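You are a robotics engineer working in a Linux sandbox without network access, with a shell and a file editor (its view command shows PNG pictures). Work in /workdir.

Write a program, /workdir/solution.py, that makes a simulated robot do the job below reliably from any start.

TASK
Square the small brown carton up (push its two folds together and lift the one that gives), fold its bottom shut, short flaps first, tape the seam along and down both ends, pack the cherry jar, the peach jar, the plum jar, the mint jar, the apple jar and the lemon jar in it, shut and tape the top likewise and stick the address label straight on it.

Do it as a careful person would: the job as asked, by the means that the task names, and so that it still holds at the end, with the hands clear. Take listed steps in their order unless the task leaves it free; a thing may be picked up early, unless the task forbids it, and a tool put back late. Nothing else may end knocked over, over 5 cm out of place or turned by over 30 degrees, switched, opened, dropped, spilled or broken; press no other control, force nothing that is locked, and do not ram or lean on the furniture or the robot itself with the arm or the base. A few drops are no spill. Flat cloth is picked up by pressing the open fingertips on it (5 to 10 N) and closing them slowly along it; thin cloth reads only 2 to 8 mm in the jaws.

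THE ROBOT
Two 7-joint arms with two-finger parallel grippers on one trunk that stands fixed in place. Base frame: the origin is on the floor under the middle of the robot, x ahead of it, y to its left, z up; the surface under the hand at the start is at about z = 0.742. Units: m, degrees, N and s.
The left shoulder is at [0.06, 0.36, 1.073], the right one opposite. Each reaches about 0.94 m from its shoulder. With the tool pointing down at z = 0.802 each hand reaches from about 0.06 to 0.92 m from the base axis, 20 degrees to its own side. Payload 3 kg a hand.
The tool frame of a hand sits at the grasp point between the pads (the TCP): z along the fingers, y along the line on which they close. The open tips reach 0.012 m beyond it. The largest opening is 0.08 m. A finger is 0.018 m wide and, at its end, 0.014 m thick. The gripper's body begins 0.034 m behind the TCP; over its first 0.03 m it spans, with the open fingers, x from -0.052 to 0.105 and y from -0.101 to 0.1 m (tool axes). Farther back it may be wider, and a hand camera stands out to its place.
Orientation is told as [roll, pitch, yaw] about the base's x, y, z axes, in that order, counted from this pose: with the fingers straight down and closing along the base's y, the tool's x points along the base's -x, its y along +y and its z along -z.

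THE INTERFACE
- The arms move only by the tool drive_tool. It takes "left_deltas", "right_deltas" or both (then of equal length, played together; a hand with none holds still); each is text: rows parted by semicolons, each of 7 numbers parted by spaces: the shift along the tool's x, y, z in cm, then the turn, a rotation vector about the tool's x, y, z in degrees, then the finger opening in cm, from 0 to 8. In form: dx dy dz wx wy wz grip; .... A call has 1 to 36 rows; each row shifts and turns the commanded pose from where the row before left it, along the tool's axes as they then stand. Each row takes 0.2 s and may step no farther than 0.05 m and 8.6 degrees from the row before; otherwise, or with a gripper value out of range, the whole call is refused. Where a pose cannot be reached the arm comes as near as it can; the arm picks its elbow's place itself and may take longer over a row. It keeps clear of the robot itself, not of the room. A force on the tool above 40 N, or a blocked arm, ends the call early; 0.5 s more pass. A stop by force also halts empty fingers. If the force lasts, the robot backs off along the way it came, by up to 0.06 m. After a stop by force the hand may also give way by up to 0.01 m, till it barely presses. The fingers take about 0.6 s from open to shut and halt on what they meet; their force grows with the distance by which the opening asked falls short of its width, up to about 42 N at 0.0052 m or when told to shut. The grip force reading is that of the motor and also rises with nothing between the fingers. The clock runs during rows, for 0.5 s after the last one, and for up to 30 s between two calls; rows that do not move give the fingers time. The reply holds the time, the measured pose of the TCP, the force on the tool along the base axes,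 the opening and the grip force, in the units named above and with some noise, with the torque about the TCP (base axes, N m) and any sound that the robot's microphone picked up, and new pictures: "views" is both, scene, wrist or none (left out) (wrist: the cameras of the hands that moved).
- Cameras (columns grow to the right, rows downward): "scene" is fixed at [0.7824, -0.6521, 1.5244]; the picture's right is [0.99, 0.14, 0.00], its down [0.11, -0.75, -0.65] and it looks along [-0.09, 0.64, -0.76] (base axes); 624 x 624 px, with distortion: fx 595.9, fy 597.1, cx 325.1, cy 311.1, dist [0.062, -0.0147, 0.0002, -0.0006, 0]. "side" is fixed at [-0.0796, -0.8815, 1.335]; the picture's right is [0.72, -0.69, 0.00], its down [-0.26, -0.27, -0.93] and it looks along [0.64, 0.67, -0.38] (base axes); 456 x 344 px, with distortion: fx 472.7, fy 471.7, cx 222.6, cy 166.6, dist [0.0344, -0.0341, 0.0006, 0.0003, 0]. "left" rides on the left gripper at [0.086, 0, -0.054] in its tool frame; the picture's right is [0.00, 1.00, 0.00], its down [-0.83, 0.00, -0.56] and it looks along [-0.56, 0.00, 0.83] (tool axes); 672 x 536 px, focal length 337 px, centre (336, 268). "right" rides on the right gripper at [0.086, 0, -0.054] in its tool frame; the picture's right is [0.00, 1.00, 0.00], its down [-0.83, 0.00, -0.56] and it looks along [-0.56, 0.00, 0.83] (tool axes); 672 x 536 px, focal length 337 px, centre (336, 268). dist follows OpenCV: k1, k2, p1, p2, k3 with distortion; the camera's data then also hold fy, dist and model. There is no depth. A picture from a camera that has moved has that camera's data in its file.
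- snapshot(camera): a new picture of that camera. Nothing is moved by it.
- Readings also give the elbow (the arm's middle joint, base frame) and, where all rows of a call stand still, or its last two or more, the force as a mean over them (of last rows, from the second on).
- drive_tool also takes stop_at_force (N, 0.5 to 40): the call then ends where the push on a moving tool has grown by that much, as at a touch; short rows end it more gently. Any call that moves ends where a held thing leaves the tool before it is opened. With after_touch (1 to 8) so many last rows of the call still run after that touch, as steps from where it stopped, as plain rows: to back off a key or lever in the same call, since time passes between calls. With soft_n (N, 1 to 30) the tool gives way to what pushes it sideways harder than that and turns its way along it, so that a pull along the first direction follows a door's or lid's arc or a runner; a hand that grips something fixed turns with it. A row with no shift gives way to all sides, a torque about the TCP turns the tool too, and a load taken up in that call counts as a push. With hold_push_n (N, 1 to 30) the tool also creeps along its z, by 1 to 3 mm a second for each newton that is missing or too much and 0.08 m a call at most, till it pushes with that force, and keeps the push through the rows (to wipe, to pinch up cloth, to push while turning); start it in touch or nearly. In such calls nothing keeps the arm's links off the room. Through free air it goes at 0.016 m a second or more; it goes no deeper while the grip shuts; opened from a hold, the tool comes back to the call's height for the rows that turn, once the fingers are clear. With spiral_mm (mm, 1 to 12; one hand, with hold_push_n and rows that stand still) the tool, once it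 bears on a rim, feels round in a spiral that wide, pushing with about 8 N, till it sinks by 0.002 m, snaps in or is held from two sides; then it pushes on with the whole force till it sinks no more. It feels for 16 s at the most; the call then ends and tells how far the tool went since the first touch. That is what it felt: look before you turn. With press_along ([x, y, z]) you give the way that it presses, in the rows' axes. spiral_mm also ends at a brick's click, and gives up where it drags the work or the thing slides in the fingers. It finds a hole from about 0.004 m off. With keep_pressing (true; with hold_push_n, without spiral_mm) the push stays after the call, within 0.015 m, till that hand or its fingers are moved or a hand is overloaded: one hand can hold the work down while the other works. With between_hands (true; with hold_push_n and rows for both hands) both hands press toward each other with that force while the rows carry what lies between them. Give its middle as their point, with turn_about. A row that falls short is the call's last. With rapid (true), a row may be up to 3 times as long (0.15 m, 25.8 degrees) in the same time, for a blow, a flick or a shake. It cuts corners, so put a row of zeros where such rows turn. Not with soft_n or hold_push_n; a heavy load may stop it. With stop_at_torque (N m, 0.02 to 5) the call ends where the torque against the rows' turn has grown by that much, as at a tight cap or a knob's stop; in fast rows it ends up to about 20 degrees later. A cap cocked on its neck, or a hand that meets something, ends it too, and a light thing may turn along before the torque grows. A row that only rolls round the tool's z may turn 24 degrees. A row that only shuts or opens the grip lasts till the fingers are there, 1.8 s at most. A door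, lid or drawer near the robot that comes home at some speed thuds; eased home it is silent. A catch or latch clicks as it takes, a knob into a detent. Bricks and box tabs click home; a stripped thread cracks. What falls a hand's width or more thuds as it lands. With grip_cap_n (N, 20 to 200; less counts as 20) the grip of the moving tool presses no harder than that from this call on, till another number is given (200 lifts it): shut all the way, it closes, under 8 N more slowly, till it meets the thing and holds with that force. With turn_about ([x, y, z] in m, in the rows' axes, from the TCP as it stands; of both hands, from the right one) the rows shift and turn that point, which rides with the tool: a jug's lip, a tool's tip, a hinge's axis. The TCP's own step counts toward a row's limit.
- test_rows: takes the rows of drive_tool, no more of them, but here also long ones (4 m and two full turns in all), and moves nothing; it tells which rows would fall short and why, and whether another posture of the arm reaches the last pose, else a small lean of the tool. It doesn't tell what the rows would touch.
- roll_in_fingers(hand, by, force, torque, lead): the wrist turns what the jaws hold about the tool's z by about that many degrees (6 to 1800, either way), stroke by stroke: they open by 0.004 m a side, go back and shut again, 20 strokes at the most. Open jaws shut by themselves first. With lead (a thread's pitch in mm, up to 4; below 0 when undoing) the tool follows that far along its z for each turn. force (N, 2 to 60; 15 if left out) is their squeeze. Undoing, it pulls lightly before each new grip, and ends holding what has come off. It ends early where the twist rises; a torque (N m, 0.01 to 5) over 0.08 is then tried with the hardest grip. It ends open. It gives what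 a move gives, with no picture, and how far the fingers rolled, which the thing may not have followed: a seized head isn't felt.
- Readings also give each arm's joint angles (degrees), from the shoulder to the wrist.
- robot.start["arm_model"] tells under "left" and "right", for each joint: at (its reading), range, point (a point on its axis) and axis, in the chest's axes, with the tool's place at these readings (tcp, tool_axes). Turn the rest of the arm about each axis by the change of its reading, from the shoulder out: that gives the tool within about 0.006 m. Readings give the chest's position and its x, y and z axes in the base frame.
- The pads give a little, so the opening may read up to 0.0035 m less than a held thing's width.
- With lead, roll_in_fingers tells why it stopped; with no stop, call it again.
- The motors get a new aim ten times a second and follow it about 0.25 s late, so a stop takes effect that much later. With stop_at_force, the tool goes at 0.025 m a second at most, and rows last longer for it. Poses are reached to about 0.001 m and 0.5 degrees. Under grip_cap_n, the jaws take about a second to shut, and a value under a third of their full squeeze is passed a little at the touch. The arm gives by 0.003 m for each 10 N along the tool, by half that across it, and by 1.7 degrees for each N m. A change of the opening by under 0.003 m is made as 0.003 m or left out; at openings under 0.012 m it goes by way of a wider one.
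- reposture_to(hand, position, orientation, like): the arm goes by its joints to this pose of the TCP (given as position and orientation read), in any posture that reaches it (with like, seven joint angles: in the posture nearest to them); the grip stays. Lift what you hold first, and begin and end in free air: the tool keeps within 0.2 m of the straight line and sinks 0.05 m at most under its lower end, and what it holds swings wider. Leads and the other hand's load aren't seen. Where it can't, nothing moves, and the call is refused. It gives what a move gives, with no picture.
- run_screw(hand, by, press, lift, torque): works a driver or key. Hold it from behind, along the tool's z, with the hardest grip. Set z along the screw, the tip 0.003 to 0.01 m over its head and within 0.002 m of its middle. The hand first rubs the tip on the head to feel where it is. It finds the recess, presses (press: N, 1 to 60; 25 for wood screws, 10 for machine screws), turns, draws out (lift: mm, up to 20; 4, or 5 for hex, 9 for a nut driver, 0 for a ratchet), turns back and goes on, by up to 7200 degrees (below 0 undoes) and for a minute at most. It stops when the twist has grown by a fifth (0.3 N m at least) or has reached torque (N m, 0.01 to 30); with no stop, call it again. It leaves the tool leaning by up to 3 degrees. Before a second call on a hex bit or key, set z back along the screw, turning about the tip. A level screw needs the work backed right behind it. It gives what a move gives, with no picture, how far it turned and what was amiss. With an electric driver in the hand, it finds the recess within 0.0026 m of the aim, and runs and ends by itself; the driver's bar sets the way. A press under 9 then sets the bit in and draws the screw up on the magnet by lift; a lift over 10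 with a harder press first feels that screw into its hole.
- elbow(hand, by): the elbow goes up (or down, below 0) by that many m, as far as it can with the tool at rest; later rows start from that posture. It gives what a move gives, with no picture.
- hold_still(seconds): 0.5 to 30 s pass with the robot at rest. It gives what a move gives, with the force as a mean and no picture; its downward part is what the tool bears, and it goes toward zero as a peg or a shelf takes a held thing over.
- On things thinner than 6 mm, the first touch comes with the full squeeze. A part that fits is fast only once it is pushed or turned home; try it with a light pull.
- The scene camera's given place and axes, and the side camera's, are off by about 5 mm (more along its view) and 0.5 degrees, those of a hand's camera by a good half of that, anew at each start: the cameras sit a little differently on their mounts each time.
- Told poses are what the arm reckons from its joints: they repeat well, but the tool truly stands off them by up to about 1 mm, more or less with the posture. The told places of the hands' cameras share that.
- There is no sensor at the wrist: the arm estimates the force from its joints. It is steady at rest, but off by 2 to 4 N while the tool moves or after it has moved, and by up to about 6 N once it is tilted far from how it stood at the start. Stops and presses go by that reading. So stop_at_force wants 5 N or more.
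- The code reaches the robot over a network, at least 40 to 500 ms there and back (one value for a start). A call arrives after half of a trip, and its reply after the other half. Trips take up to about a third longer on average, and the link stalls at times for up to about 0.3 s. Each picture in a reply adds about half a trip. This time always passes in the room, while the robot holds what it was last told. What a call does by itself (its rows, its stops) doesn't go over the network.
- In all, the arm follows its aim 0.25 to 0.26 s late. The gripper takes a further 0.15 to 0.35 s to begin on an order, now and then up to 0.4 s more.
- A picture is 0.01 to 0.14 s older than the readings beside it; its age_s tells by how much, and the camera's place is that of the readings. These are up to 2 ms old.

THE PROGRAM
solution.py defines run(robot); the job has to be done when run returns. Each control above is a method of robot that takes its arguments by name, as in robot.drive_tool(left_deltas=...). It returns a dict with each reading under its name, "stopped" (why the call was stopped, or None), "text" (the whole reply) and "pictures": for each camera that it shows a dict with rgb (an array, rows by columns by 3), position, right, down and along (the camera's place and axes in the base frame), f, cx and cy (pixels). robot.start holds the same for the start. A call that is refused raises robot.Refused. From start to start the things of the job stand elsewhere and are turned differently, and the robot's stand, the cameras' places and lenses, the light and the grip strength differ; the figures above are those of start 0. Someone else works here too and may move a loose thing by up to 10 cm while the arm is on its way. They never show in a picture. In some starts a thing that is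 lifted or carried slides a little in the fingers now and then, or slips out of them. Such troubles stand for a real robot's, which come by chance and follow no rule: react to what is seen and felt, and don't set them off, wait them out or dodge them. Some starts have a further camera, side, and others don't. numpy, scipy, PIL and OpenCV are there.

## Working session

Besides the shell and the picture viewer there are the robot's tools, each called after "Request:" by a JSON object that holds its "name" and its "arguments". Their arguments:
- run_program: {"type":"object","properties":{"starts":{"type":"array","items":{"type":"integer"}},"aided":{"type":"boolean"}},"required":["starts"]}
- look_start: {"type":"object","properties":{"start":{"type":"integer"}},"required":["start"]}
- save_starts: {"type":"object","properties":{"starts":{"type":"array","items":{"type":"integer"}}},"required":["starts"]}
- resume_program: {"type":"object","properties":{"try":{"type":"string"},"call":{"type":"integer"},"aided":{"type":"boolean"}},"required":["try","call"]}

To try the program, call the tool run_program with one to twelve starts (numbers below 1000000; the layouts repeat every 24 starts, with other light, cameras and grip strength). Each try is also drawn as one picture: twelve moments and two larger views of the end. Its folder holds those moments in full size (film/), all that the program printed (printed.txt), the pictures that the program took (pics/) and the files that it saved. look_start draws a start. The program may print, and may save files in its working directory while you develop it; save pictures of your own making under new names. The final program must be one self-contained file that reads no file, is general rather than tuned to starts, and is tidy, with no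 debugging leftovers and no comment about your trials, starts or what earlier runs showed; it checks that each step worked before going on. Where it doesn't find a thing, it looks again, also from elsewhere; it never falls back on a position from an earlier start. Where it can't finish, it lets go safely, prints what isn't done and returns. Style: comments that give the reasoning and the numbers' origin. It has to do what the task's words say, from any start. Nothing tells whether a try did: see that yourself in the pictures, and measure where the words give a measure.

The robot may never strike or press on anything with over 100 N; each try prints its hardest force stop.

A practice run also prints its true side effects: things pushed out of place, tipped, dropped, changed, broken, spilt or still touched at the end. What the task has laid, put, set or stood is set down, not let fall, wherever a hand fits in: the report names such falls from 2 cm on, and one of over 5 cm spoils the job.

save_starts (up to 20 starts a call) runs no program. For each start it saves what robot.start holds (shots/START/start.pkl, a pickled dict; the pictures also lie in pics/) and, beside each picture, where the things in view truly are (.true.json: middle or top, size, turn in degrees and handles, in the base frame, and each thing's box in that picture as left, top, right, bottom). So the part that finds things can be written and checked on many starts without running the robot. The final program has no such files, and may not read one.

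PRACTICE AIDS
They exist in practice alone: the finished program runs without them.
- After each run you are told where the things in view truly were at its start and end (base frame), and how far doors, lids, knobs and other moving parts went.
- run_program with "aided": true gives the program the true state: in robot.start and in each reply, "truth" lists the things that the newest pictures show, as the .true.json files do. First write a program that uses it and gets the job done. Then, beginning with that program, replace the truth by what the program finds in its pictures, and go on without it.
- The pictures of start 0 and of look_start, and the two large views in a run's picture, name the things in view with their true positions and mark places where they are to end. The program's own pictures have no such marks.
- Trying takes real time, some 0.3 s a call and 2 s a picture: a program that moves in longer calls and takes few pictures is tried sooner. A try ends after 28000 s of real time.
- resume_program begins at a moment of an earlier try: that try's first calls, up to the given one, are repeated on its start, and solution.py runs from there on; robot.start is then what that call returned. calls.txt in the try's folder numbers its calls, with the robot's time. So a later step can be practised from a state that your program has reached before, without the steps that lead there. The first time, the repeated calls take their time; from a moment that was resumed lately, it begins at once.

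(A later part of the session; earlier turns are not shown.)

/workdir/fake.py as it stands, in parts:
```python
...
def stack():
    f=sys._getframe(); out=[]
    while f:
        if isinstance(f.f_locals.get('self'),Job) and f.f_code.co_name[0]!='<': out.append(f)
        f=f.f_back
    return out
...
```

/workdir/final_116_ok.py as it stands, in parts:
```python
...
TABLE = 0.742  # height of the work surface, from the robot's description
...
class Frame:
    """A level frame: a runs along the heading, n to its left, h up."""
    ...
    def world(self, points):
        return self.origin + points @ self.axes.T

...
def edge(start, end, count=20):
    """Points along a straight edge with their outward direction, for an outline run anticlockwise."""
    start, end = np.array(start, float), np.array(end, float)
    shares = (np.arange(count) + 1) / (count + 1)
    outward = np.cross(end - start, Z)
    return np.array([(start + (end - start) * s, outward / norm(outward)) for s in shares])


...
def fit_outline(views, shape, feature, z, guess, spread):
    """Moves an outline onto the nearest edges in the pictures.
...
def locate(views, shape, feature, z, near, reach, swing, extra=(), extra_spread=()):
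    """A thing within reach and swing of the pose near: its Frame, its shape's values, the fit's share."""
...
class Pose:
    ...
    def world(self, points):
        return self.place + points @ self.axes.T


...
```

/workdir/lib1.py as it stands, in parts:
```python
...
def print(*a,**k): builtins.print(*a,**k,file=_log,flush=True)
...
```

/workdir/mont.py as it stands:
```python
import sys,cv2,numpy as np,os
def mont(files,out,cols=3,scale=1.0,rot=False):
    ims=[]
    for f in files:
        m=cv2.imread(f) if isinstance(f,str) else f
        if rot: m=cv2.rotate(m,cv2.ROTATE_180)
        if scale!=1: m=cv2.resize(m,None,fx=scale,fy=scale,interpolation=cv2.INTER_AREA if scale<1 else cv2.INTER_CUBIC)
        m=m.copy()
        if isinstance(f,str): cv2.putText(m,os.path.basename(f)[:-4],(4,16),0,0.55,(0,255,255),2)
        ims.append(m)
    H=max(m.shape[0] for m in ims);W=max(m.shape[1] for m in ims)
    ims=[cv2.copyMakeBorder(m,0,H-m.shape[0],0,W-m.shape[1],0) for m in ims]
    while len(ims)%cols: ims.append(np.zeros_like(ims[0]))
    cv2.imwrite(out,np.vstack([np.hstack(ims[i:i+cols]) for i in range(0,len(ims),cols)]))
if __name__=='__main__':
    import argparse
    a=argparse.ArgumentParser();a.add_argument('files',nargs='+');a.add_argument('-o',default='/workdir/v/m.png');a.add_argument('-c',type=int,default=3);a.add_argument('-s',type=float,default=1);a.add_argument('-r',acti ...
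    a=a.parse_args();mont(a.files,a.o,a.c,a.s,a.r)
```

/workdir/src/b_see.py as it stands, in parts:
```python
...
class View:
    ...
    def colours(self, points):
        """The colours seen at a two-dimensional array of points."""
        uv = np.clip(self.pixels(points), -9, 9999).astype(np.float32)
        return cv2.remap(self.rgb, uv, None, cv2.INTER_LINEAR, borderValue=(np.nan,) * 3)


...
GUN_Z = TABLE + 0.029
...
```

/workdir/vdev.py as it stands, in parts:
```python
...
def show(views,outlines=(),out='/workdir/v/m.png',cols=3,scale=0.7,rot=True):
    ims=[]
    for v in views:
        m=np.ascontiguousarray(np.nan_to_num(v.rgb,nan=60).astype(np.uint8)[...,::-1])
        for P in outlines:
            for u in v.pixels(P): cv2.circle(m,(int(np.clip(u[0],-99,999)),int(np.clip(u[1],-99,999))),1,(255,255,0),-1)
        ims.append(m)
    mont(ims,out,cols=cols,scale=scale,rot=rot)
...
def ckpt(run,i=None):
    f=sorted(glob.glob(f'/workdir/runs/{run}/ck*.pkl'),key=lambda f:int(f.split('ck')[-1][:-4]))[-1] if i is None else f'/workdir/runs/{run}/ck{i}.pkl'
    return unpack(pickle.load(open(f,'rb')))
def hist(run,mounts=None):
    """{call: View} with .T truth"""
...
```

```bash
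cd /workdir; grep -n -i "gun\|hub\|handle" src/b_see.py src/e_poses.py | cut -c1-170
```

```text
src/b_see.py:314:# The tape gun lies on its side. Its frame has a along the handle and its origin at the handle's mid height.
src/b_see.py:315:GUN_Z = TABLE + 0.029
src/b_see.py:316:GUN_HUB, GUN_ROLLER, ROLLER_R = vec(0.129, 0.028, 0.026), vec(0.235, -0.032, 0), 0.0115
src/b_see.py:317:HANDLE_FIT = [0.012], [0.003]  # the handle is tall and looks wider from the side, so its half width is fitted too
src/b_see.py:320:def gun_outline(half_width):
src/b_see.py:321:    """The red parts: the handle and the hub of the roll."""
src/b_see.py:325:                      np.stack([GUN_HUB + 0.036 * ways, ways], 1)])
src/b_see.py:328:def hub_is_up(views, gun):
src/b_see.py:329:    """On a gun that stands on edge the handle alone fits the outline. The hub's redness is over 1, wood's under 0.5."""
src/b_see.py:330:    return np.nanmedian([redness(view.colours(gun.world(GUN_HUB + circle(0.028, 12)[None]))) for view in views]) > 0.75
src/b_see.py:333:def hub_rim(picture):
src/b_see.py:334:    """How far the held gun's red hub reaches along a fan of rays in the picture. It is 4 cm from the camera."""
src/e_poses.py:23:    blocker = flat.down(-90, np.interp(angle, [10, 30], [-4, 0]))  # once upright, its camera clears the tape gun
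src/e_poses.py:94:GUN_HANDLE = 0.022
src/e_poses.py:95:# The gun is gripped at the front of its handle, 5 cm behind its balance point. A weak grip would let its nose
src/e_poses.py:96:# sink; so the hand goes deep and leans back till the lump on its body lies on the handle and props it.
src/e_poses.py:97:GUN_GRIP, GUN_LEAN = vec(0.05, 0, -0.011), turn(Y, 17)
src/e_poses.py:98:OVER_HANDLE = (0.01, 0.065), (-0.101, 0.101)  # there the hand's body comes lower than a jar's lid
src/e_poses.py:101:class GunHold:
src/e_poses.py:102:    """How the gun sits in the left fingers."""
src/e_poses.py:105:        self.rim = rim    # where the hand's camera saw its hub's rim when it was gripped
src/e_poses.py:106:        self.askew = 0.0  # the hand is turned by this much on the handle, in the gun's plane
src/e_poses.py:107:        self.slid = 0.0   # the gun has slid out by this much toward its nose
src/e_poses.py:111:        """The tool's, in the gun's frame."""
src/e_poses.py:112:        return turn(Z, self.askew) @ down(180) @ GUN_LEAN
src/e_poses.py:117:        return (GUN_ROLLER - GUN_GRIP + self.slid * X) @ self.axes
src/e_poses.py:120:        """The hand with the roller at a place. At pitch 90 the gun points down, at more back to the robot."""
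src/e_poses.py:123:        gun = np.column_stack([nose, np.cross(box.left, nose), box.left])
src/e_poses.py:124:        return point_at(box.at(a, n, h), self.roller, gun @ self.axes, 0)
src/e_poses.py:127:def gun_pose(gun):
src/e_poses.py:128:    """The left hand on the gun where it lies."""
src/e_poses.py:129:    return Pose(gun.at(*GUN_GRIP), gun.axes @ GunHold().axes, 0)
```

```bash
cd /workdir; ./L 106_start183 | tail -22 | cut -c1-200; sed -n 262,364p src/b_see.py | grep -v "^$" | sed -n 8,100p; cat > v/x.py <<'E'
exec(open('/workdir/vdev.py').read())
H=hist('106_start183',ckpt('105_start183',10)['arms']['mounts']); cs=sorted(H)[-4:]; print(cs); print(H[cs[-1]].T['red tape gun'])
vs=[H[c] for c in cs]
show(vs,cols=2,scale=0.7,rot=False)
E
OMP_NUM_THREADS=1 timeout 300 python3 - < v/x.py
```

```text
506 carry_gun:1565  |l 0.762,0.376,1.000 lag -0.9,-0.3,0.3 F -1,-1,0 g80.0/0 q-6,23,5,103,-9,38,-163 
507 grip_gun:1528 RP |l 0.812,0.337,0.981 lag -0.2,0.3,0.4 F -0,-0,1 g80.0/0 q2,44,-1,67,1,70,-76 
509 grip_gun:1528 RP |l 0.811,0.387,0.981 lag -0.3,-0.0,-0.3 F 0,0,0 g80.0/0 q-4,43,3,68,-2,69,-169 
  LOC find_gun:1515 gun_outline 0.6917 0.2847 31.1 [0.011] share 0.50
511 grip_gun:1528 RP |l 0.773,0.328,0.981 lag -0.1,-0.1,-0.5 F -1,-1,2 g80.0/0 q3,34,0,83,0,63,-75 
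513 grip_gun:1528 RP |l 0.773,0.379,0.981 lag 0.6,-0.0,-0.5 F -2,-2,-0 g80.0/0 q-8,34,8,83,-5,63,-167 
  LOC find_gun:1515 gun_outline 0.6882 0.2876 29.5 [0.011] share 0.56
515 grip_gun:1528 RP |l 0.832,0.340,0.981 lag 0.0,-0.6,-0.4 F -1,-1,2 g80.0/0 q2,50,-1,56,1,74,-77 
517 grip_gun:1528 RP |l 0.831,0.391,0.981 lag 0.1,-0.3,0.2 F 0,-1,0 g80.0/0 q-4,49,4,58,-3,73,-169 
  LOC find_gun:1515 gun_outline 0.6670 0.2783 -151.1 [0.011] share 0.61
519 grip_gun:1528 RP |l 0.793,0.332,0.981 lag -0.1,-0.1,0.1 F 0,1,1 g80.0/0 q2,39,0,75,0,66,-76 
521 grip_gun:1528 RP |l 0.793,0.383,0.980 lag 0.6,0.0,-0.7 F 0,-3,1 g80.0/0 q-4,39,3,75,-2,66,-168 
  LOC find_gun:1515 gun_outline 0.6836 0.2926 29.1 [0.011] share 0.56
523 grip_gun:1528 RP |l 0.852,0.344,0.981 lag 0.2,-0.3,0.0 F -2,-1,1 g80.0/0 q2,58,-1,41,1,81,-77 
525 grip_gun:1528 RP |l 0.851,0.396,0.980 lag 0.3,-0.2,-0.6 F 0,1,0 g80.0/0 q-5,58,6,42,-5,80,-169 
  LOC find_gun:1515 gun_outline 0.6814 0.2955 28.4 [0.011] share 0.50
527 grip_gun:1528 RP |l 0.813,0.336,0.980 lag 0.1,-0.5,-0.9 F -1,0,1 g80.0/0 q3,43,-1,68,1,69,-76 
529 grip_gun:1528 RP |l 0.812,0.387,0.980 lag -0.1,-0.1,-0.9 F -1,-1,1 g80.0/0 q-4,43,2,68,-2,69,-169 
  LOC find_gun:1515 gun_outline 0.6610 0.2863 -151.6 [0.011] share 0.65
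== TROUBLE the tape gun cannot be picked up ['tape:1687', 'carry_gun:1555', 'grip_gun:1543']
    TRUTH box 0.6230 0.0285 0.7890 psi 22.7 age 70 ctn [0.654, -0.042, 0.789] y-157.0 t90 lebo 90 lewa 89 frbo 90 bawa 91 leto 90 rito 90 frto 90 bato 90
    cherr 0.635,0.002,0.773 peach 0.615,0.053,0.773 plum  0.652,0.093,0.777 mint  0.676,0.033,0.777 apple 0.599,-0.039,0.777 lemon 0.574,0.021,0.777 addre 0.760,-0.345,0.817 y-90.0 t0 red t 0.714,0.36
            misses += [(view.pixels(place) - pixel) / 0.5 for view, pixel, _ in group]
        return np.concatenate([values, *misses])
    values = least_squares(cost, np.zeros(12), loss="soft_l1", f_scale=2.0).x
    return dict(zip(HANDS, values.reshape(2, 6) * spread))
# The flat carton's frame has its origin midway between the folds, with the bottom flaps toward -a.
FOLD = 0.18                            # from there to each fold
FLAT_DEPTH = WALL_H / 2 + FLAP + 0.0005  # and to the long flaps' edges
def lying_outline(angle=2.0):
    """The upper layer of the lying carton, opened by this angle: a level long wall and a sloping short one."""
    a, n = FLAT_DEPTH, FOLD - CARD
    short = a - np.interp(angle, [2, 10], [0, 0.0035])  # when flat, the longer flap shows from underneath
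    low, high = 0.004, 0.0045 + 2 * HALF_W * sin(angle)
    right = -n + 2 * HALF_W * (1 - cos(angle))
    ridge = right + 2 * HALF_L - 0.008
    return np.vstack([edge((a, n, low), (-a, n, low), 30), edge((-a, right, high), (a, right, high), 30),
                      edge((-a, ridge, high), (-a, right, high)), edge((a, right, high), (a, ridge, high)),
                      edge((-short, n, low), (-short, ridge, high), 14),
                      edge((short, ridge, high), (short, n, low), 14)])
def top_outline(left=90.0, right=90.0, skew=0.0):
    """The long flaps of a standing carton, about their creases. 90 is shut, 0 upright, -90 spread out."""
    edges = []
    for side, angle in ((1, left), (-1, right)):
        crease = vec(side * HALF_W * sin(skew), side * HALF_W * cos(skew), 0)
        rim = crease + FLAP * vec(0, -side * sin(angle), cos(angle))
        inner, outer = (rim, crease + side * Y * CARD / 2) if angle > 0 else (crease, rim)
        end = side * X * (HALF_L - CARD / 2)
        corners = [inner + end, outer + end, outer - end, inner - end]
        edges += [edge(corners[i], corners[i + 1], count=count) for i, count in enumerate((12, 24, 12))]
    return np.vstack(edges)
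def rim_outline(lean=0.0, skew=0.0):
    """The edges of the four open flaps. The short ones stand upright, the long ones lean outward."""
    corners = [vec(a * HALF_L + n * HALF_W * sin(skew), n * HALF_W * cos(skew), FLAP) for a, n in CORNERS]
    shifts = [FLAP * vec(0, n * sin(lean), cos(lean) - 1) * abs(n) for n in (-1, 0, 1, 0)]
    return np.vstack([edge(corners[i - 1] + shift, corners[i] + shift) for i, shift in enumerate(shifts)])
# The tape gun lies on its side. Its frame has a along the handle and its origin at the handle's mid height.
GUN_Z = TABLE + 0.029
GUN_HUB, GUN_ROLLER, ROLLER_R = vec(0.129, 0.028, 0.026), vec(0.235, -0.032, 0), 0.0115
HANDLE_FIT = [0.012], [0.003]  # the handle is tall and looks wider from the side, so its half width is fitted too
def gun_outline(half_width):
    """The red parts: the handle and the hub of the roll."""
    ways, w = circle(1.0, 30), half_width
    return np.vstack([edge((-0.055, -w, 0), (0.045, -w, 0), count=16), edge((0.045, w, 0), (-0.055, w, 0), count=16),
                      edge((-0.058, w, 0.006), (-0.058, -w, 0.006), count=10),
                      np.stack([GUN_HUB + 0.036 * ways, ways], 1)])
def hub_is_up(views, gun):
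    """On a gun that stands on edge the handle alone fits the outline. The hub's redness is over 1, wood's under 0.5."""
    return np.nanmedian([redness(view.colours(gun.world(GUN_HUB + circle(0.028, 12)[None]))) for view in views]) > 0.75
def hub_rim(picture):
    """How far the held gun's red hub reaches along a fan of rays in the picture. It is 4 cm from the camera."""
    angles, lengths = np.arange(0, 100, 10), np.arange(0, 440, 2)
    rays = (130, 80) + lengths[:, None] * np.column_stack([cos(angles), sin(angles)])[:, None]
    rgb = cv2.blur(cv2.remap(picture["rgb"], rays.astype(np.float32), None, cv2.INTER_LINEAR), (3, 1)) + 1.0
    yellow = (rgb[..., 1] - rgb[..., 2]) / rgb[..., 0]
    return lengths[(yellow[:, 5:] - yellow[:, :-5]).argmax(1)]  # the tape begins there
def tape_contrast(views, box, places):
    """How much more amber than the card beside it the carton's middle line is at places (a, h)."""
    ns = vec(-0.046, -0.04, 0.04, 0.046, -0.012, -0.004, 0.004, 0.012)
    points = box.world(np.array([[(a, n, h) for n in ns] for a, h in places]))
    rgb = np.array([view.colours(points) for view in views])
    amber = (rgb[..., 0] - rgb[..., 2]) / (rgb[..., 0] + rgb[..., 2] + 20)
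    return np.nanmax(np.nanmean(amber[..., 4:], 2) - np.nanmean(amber[..., :4], 2), 0)  # one view is free of glare
def label_outline():
    corners = [(a * LABEL_L / 2, n * LABEL_W / 2, 0) for a, n in CORNERS]
    return np.vstack([edge(corners[i - 1], corners[i], count=15) for i in range(4)])
# The leaflet leans back on a stand. Its frame has its origin at the middle of its foot.
LEAFLET_HALF, LEAFLET_SLOPE = 0.21, 0.63
def leaflet_outline():
    w, top = LEAFLET_HALF, vec(LEAFLET_SLOPE, 0, 1) * 0.025
    return np.vstack([edge(w * Y, -w * Y, 60), edge(-w * Y, top - w * Y, 12), edge(top + w * Y, w * Y, 12)])
[524, 526, 528, 530]
{'name': 'red tape gun', 'centre': [0.802, 0.402, 0.791], 'size': [0.307, 0.125, 0.058], 'yaw': 12.0, 'tilt': 0, 'foot_top_z': [0.761, 0.821], 'handles': [[0.714, 0.366, 0.79]], 'n': 503}
```

View /workdir/v/m.png

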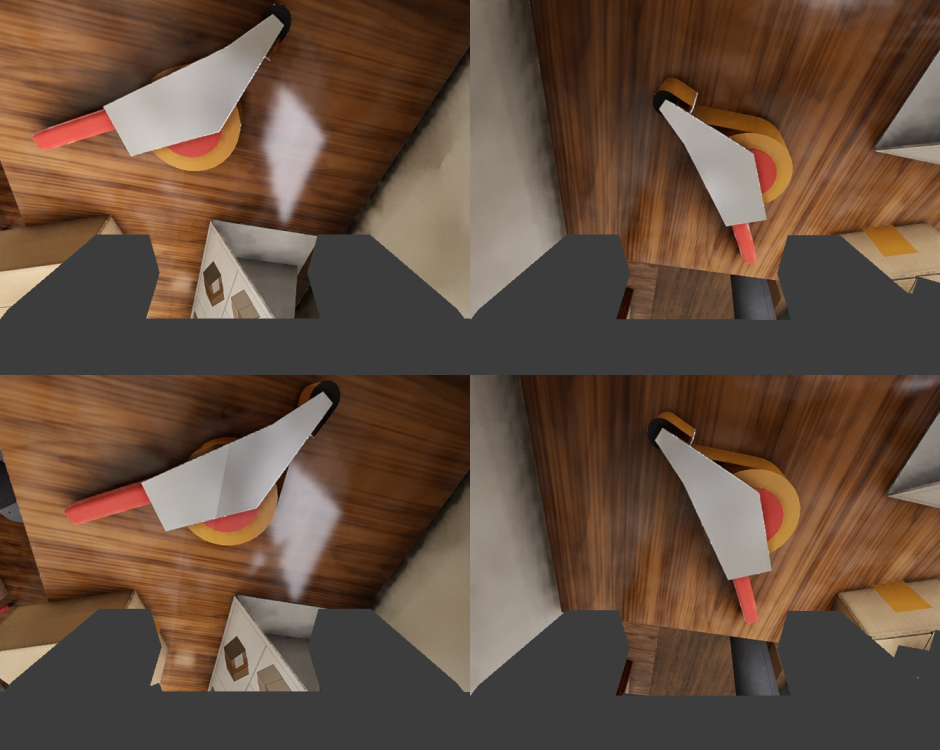

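```bash
cd /workdir; ls runs | grep "146\|_start183"; ls runs/098_start146/pics | tail -12 | grep png; python3 - <<'E'
import cv2,glob
from mont import mont
fs=sorted(glob.glob('/workdir/runs/098_start146/pics/*left.png'))[-3:]
ims=[cv2.imread(f) for f in fs]
f=sorted(glob.glob('/workdir/runs/098_start146/film/*'))[-1]
ims.append(cv2.resize(cv2.imread(f),(672,536)))
mont(ims,'/workdir/v/m.png',cols=2,scale=0.7,rot=False)
E
```

```text
098_start146
100_start146
101_start146
105_start183
106_start183
429_left.png
474_left.png
476_left.png
478_left.png
480_left.png
482_left.png
```

View /workdir/v/m.png

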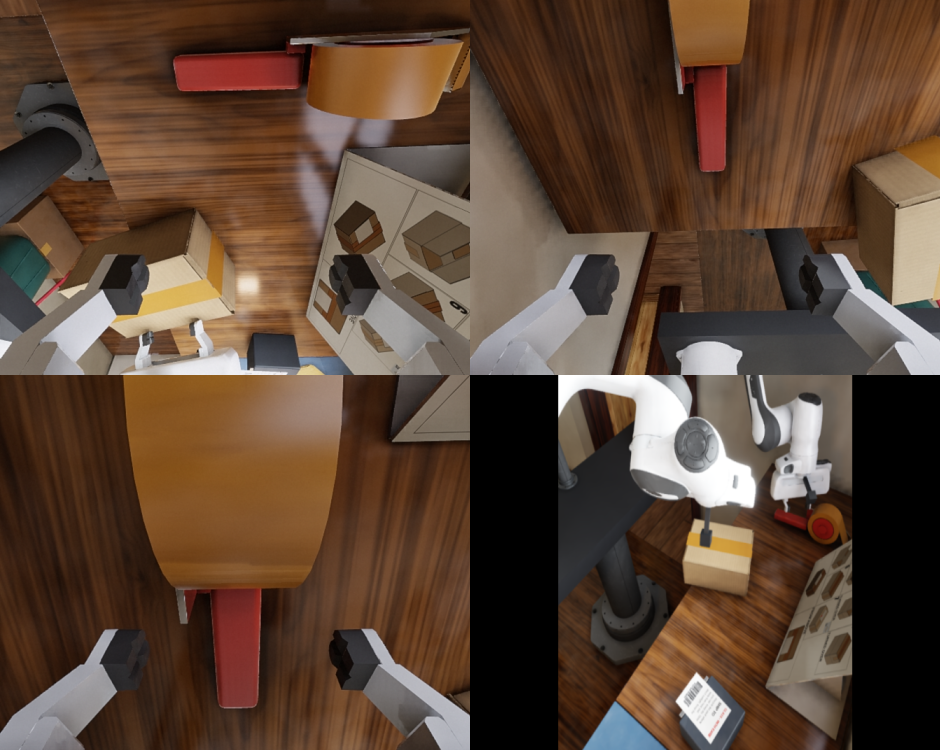

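```bash
cd /workdir; sed -n 1,150p src/b_see.py | grep -v "^$" | sed -n 1,135p; cat > v/x.py <<'E'
exec(open('/workdir/vdev.py').read())
H=hist('106_start183',ckpt('105_start183',10)['arms']['mounts']); cs=sorted(H)[-12:]
vs=[H[c] for c in cs]
G=Frame(0.6836,0.2926,29.1,GUN_Z)
def top(z,views):
    a,n=np.meshgrid(np.arange(-0.1,0.28,0.0005),np.arange(0.1,-0.12,-0.0005))
    P=G.world(np.stack([a,n,0*a+z-GUN_Z],-1))
    rgb=np.array([v.colours(P) for v in views])
    m=np.ascontiguousarray(np.nan_to_num(np.nanmean(rgb,0)).astype(np.uint8)[...,::-1])
    for x in range(0,m.shape[1],100): m[:,x]=(m[:,x]//2+[0,100,0])
    for y in range(0,m.shape[0],100): m[y]=(m[y]//2+[0,100,0])
    return m
cv2.imwrite('/workdir/v/m.png',np.vstack([top(TABLE+0.058,vs),top(TABLE+0.04,vs)]))
E
OMP_NUM_THREADS=1 timeout 300 python3 - < v/x.py
```

```text
# ---------------------------------------------------------------- seeing
class View:
    """A hand camera's picture. Pixels that show the robot's hands are NaN."""
    def __init__(self, hand, picture, hiding, mount):
        self.hand, self.focal = hand, picture["f"]
        self.centre = vec(picture["cx"], picture["cy"])
        self.told_place = np.array(picture["position"], float)
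        self.told_axes = np.column_stack([picture["right"], picture["down"], picture["along"]])
        self.remount(mount)
        self.rgb = picture["rgb"].astype(np.float32)
        hidden = np.zeros(self.rgb.shape[:2], np.uint8)
        for corners in hiding:
            corners = corners[(corners - self.place) @ self.axes[:, 2] > 0.02]
            if len(corners) > 2:
                cv2.fillConvexPoly(hidden, cv2.convexHull(self.pixels(corners).astype(np.int32)), 1)
        self.rgb[hidden > 0] = np.nan
    def remount(self, mount):
        """mount: how the camera truly sits against its told place, a shift and a turn in its own axes."""
        self.place = self.told_place + self.told_axes @ mount[:3]
        self.axes = self.told_axes @ Rotation.from_rotvec(mount[3:], degrees=True).as_matrix()
    def pixels(self, points):
        rays = (points - self.place) @ self.axes
        return self.centre + self.focal * rays[..., :2] / np.maximum(rays[..., 2:], 1e-3)
    def cast(self, pixel, z):
        ray = self.axes @ np.append((pixel - self.centre) / self.focal, 1.0)
        return self.place + ray * (z - self.place[2]) / ray[2]
    def colours(self, points):
        """The colours seen at a two-dimensional array of points."""
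        uv = np.clip(self.pixels(points), -9, 9999).astype(np.float32)
        return cv2.remap(self.rgb, uv, None, cv2.INTER_LINEAR, borderValue=(np.nan,) * 3)
def level_grid(middle, reach, z, step):
    xs, ys = (np.arange(c - r, c + r, step) for c, r in zip(middle, np.broadcast_to(reach, 2)))
    return np.stack([*np.meshgrid(xs, ys, indexing="ij"), np.full((len(xs), len(ys)), z)], -1)
def circle(radius, count):
    angles = np.arange(count) * 360 / count
    return radius * np.column_stack([cos(angles), sin(angles), 0 * angles])
# Each of these rises where the named thing begins, whatever the exposure and the colour cast.
def cardness(rgb):
    """Card is brighter and yellower than wood, and yellower than glare."""
    return (2 * rgb[..., 1] - 0.7 * rgb[..., 0] - rgb[..., 2]) / 60
def redness(rgb):
    return 4 * (rgb[..., 0] + rgb[..., 2] - 2 * rgb[..., 1]) / (rgb.sum(-1) + 60)
def greyness(rgb):
    """Grey paper against reddish wood."""
    return (2 * rgb[..., 1] - 1.4 * rgb[..., 0]) / 60
def whiteness(rgb):
    return rgb.min(-1) / 100
CORNERS = ((1, -1), (1, 1), (-1, 1), (-1, -1))  # of a rectangle, anticlockwise
def edge(start, end, count=20):
    """Points along a straight edge with their outward direction, for an outline run anticlockwise."""
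    start, end = np.array(start, float), np.array(end, float)
    shares = (np.arange(count) + 1) / (count + 1)
    outward = np.cross(end - start, Z)
    return np.array([(start + (end - start) * s, outward / norm(outward)) for s in shares])
def search_outline(views, outline, feature, z, middle, reach, headings, step=0.003):
    """The pose (x, y, heading) near the middle at which the outline best follows the pictures' edges."""
    half = int(norm(outline[:, 0, :2]).max() / step) + 2
    grid = level_grid(middle, np.add(reach, half * step), z, step)
    layers, scores = np.round(outline[:, 0, 2] / 0.015), [0] * len(headings)
    for layer in set(layers):  # the pictures are laid on each height that the outline has
        part = outline[layers == layer]
        slopes = np.zeros((2, *grid.shape[:2]), np.float32)
        for view in views:
            level = cv2.GaussianBlur(feature(view.colours(grid + part[:, 0, 2].mean() * Z)), (0, 0), 1.2)
            slope = np.nan_to_num(np.gradient(level))
            # Saturated, so that a long faint edge counts for more than a short glaring one.
            slopes += slope / (np.hypot(*slope) + 0.05)
        for (index, heading), axis in product(enumerate(headings), range(2)):
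            points, outward = (part @ turn(Z, heading).T).transpose(1, 0, 2)
            kernel = np.zeros((2 * half + 1,) * 2, np.float32)
            np.add.at(kernel, tuple(np.round(points[:, :2] / step).astype(int).T + half), -outward[:, axis])
            scores[index] += cv2.filter2D(slopes[axis], -1, kernel)[half:-half, half:-half]
    index, i, j = np.unravel_index(np.argmax(scores), np.shape(scores))
    return vec(*grid[i + half, j + half, :2], headings[index])
def fit_outline(views, shape, feature, z, guess, spread):
    """Moves an outline onto the nearest edges in the pictures.
    guess holds x, y, heading and then the arguments of shape; spread is how far each may be off.
    Returns the fitted values and the share of the visible outline that lies on an edge.
    """
    def placed(values):
        frame, outline = Frame(*values[:3], z), shape(*values[3:])
        return frame.world(outline[:, 0]), outline[:, 1] @ frame.axes.T
    guess, spread = np.array(guess, float), np.array(spread, float)
    values, share = guess, 0.0
    for reach in (0.012, 0.006, 0.004):
        points, outward = placed(values)
        offsets = np.arange(-reach - 0.002, reach + 0.00201, 0.0005)
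        sideways = np.cross(Z, outward)
        found, visible = [], 0
        for view in views:
            lines = points[:, None] + outward[:, None] * offsets[:, None]
            level = sum(feature(view.colours(lines + sideways[:, None] * s)) for s in (-0.002, 0, 0.002)) / 3
            level = cv2.blur(np.nan_to_num(level, nan=1e4), (3, 1))
            fall = level[:, :-6] - level[:, 6:]  # over 3 mm, which spans a blurred edge
            seen = level.max(1) < 100
            peak = (fall * (1 - 0.4 * (offsets[3:-3] / reach) ** 2)).argmax(1)
            usable = seen & (fall.max(1) > 0.08)
            pixel = view.pixels(points + outward * offsets[3:-3][peak, None])
            tangent = view.pixels(points + sideways * 0.001) - view.pixels(points)
            across = tangent[:, ::-1] * (1, -1) / norm(tangent)[:, None]
            # Scaled so that the misses come out in metres at the thing.
            across *= ((points - view.place) @ view.axes[:, 2] / view.focal)[:, None]
            found.append((view, usable, pixel, across))
            visible += seen.sum()
        def misses(trial):
            moved = placed(trial)[0]
            return np.concatenate([((v.pixels(moved) - p) * a).sum(1)[u] for v, u, p, a in found])
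        def cost(trial):
            return np.append(misses(trial) / (reach / 6), (trial - guess) / spread)
        values = least_squares(cost, values, loss="cauchy", x_scale=spread, max_nfev=15).x
        # An outline that is mostly hidden cannot reach a good share.
        share = (abs(misses(values)) < 0.002).sum() / max(visible, 0.45 * len(points))
    return values, share
def find_lids(view, middle, reach, z):
```

View /workdir/v/m.png

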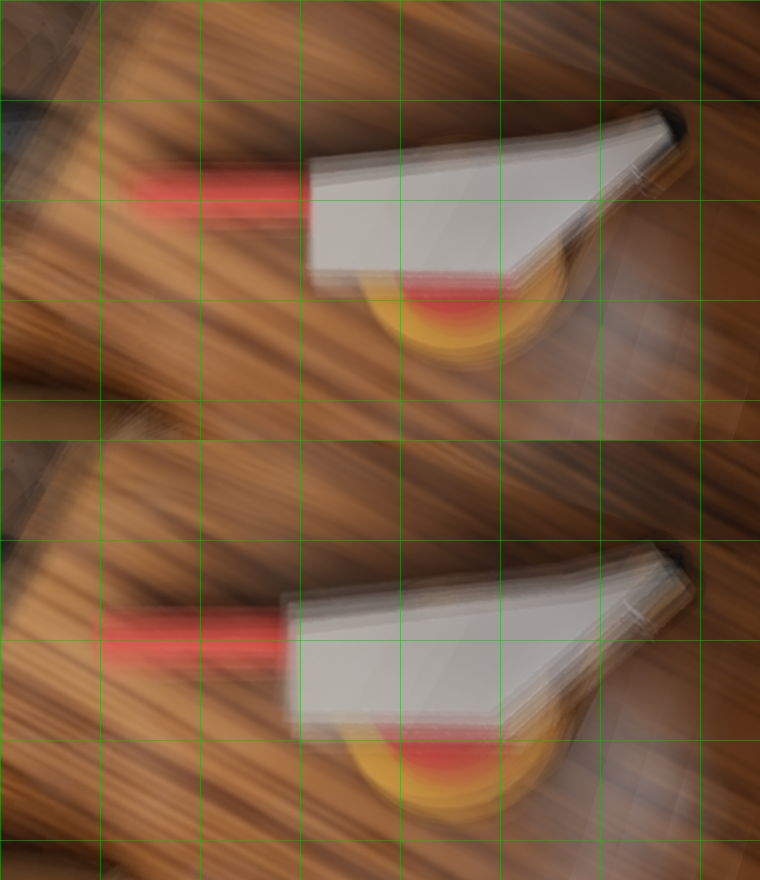

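```bash
cd /workdir; cat > v/x.py <<'E'
exec(open('/workdir/vdev.py').read())
H=hist('106_start183',ckpt('105_start183',10)['arms']['mounts']); cs=sorted(H)[-12:]
vs=[H[c] for c in cs]
G=Frame(0.6836,0.2926,29.1,GUN_Z)
V0=[(0.058,-0.04),(0.158,-0.04),(0.234,0.03),(0.228,0.04),(0.19,0.03),(0.058,0.015)]
def shape(z0,za,zn,*v):
    c=[(a,n,z0+za*(a-0.13)+zn*n) for a,n in np.reshape(v,(-1,2))]
    return np.vstack([edge(c[i-1],c[i],count=12) for i in range(6)])
vals=[*G.pose,0.036,0,0,*np.ravel(V0)]
for k in range(3):
    vals,share=fit_outline(vs,shape,greyness,GUN_Z,vals,[1e-5,1e-5,1e-3,0.01,0.1,0.1]+[0.01]*12)
print(share,vals[3:6],vals[6:].reshape(-1,2))
def handle(z0,za,w,a0,n0,n1):
    p=lambda a,s:(a,n0+(n1-n0)*(a+0.05)/0.1+s*w,z0+za*a)
    return np.vstack([edge(p(a0,-1),p(0.04,-1),16),edge(p(0.04,1),p(a0,1),16),edge(p(a0,1),p(a0,-1),8)])
hv=[*G.pose,0.01,0,0.012,-0.055,0,0]
for k in range(3):
    hv,share=fit_outline(vs,handle,redness,GUN_Z,hv,[1e-5,1e-5,1e-3,0.01,0.1,0.003,0.01,0.01,0.01])
print(share,hv[3:])
show(vs[-4:],[G.world(shape(*vals[3:])[:,0]),G.world(handle(*hv[3:])[:,0])],cols=2,scale=0.7,rot=False)
E
OMP_NUM_THREADS=1 timeout 300 python3 - < v/x.py
```

```text
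0.5170789163722026 [ 0.0325  0.0634 -0.0672] [[ 0.0552 -0.0421]
 [ 0.151  -0.0406]
 [ 0.2344  0.032 ]
 [ 0.228   0.0431]
 [ 0.2004  0.0364]
 [ 0.054   0.0115]]
0.40208333333333335 [ 0.0134  0.1462  0.0135 -0.0582 -0.002   0.0021]
```

View /workdir/v/m.png

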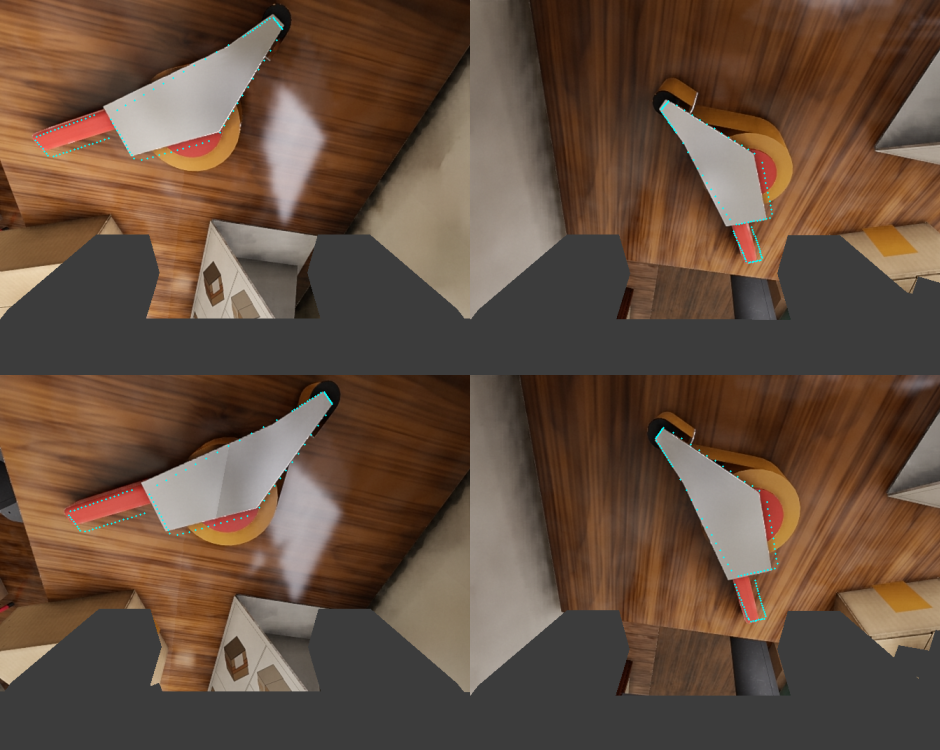

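```bash
cd /workdir; cat > v/x.py <<'E'
exec(open('/workdir/vdev.py').read())
H=hist('106_start183',ckpt('105_start183',10)['arms']['mounts']); cs=sorted(H)[-12:]
vs=[H[c] for c in cs]
V0=[(0.055,-0.04),(0.155,-0.04),(0.234,0.03),(0.228,0.04),(0.19,0.03),(0.055,0.015)]
def shape(z0=0.03,za=0,zn=0,*v):
    c=[(a,n,z0+za*(a-0.13)+zn*n) for a,n in np.reshape(v or V0,(-1,2))]
    return np.vstack([edge(c[i-1],c[i],count=12) for i in range(6)])
def handle(z0,za,w,a0,n0,n1):
    p=lambda a,s:(a,n0+(n1-n0)*(a+0.05)/0.1+s*w,z0+za*a)
    return np.vstack([edge(p(a0,-1),p(0.04,-1),16),edge(p(0.04,1),p(a0,1),16),edge(p(a0,1),p(a0,-1),8)])
for k in range(0,12,2):
    pair=vs[k:k+2]
    G,_,sh=locate(pair,shape,greyness,GUN_Z,(0.72,0.38,9),0.2,180)
    vals=[*G.pose,0.03,0,0,*np.ravel(V0)]
    for j in range(3):
        vals,share=fit_outline(pair,shape,greyness,GUN_Z,vals,[1e-5,1e-5,1e-3,0.01,0.1,0.1]+[0.01]*12)
    hv=[*G.pose,0.0,0,0.012,-0.055,0,0]
    for j in range(3):
        hv,hs=fit_outline(pair,handle,redness,GUN_Z,hv,[1e-5,1e-5,1e-3,1e-5,1e-5,0.003,0.01,0.01,0.01])
    print(G.pose,'%.2f %.2f'%(sh,share),vals[3:6],np.round(vals[6:]*1000),'%.2f'%hs,hv[5:])
show(pair,[G.world(shape(*vals[3:])[:,0]),G.world(handle(*hv[3:])[:,0])],cols=2,scale=0.7,rot=False)
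E
OMP_NUM_THREADS=1 timeout 500 python3 - < v/x.py
```

```text
[ 0.6915  0.2863 29.9923] 0.97 1.00 [ 0.0313  0.0611 -0.0054] [ 52. -41. 156. -40. 234.  29. 226.  40. 186.  30.  51.  15.] 0.88 [ 0.011  -0.0644 -0.0023 -0.0013]
[ 0.6875  0.2884 29.9514] 0.75 1.00 [ 0.0256  0.0358 -0.0452] [ 52. -41. 157. -41. 239.  30. 231.  41. 186.  29.  51.  16.] 1.00 [ 0.0111 -0.0626 -0.0009 -0.0013]
[ 0.6866  0.2918 29.2809] 0.94 1.00 [ 0.0327  0.0645 -0.0382] [ 53. -40. 157. -39. 235.  30. 227.  40. 186.  29.  52.  15.] 0.91 [ 0.0112 -0.0651 -0.0023 -0.0024]
[ 0.6845  0.295  29.2927] 0.93 1.00 [ 0.0295  0.0517 -0.0463] [ 51. -40. 156. -40. 234.  30. 227.  40. 184.  29.  51.  16.] 1.00 [ 0.011  -0.0653 -0.0015 -0.0017]
[ 0.6817  0.2985 28.9882] 0.96 1.00 [ 0.0306  0.0566 -0.0877] [ 52. -40. 157. -40. 235.  29. 228.  40. 185.  29.  52.  16.] 0.88 [ 0.011  -0.0664 -0.0019 -0.0032]
[ 0.6803  0.2983 28.3628] 0.90 1.00 [ 0.0314  0.0629 -0.0258] [ 51. -41. 156. -40. 234.  30. 227.  40. 185.  29.  51.  15.] 0.81 [ 0.0129 -0.0652  0.      0.0014]
```

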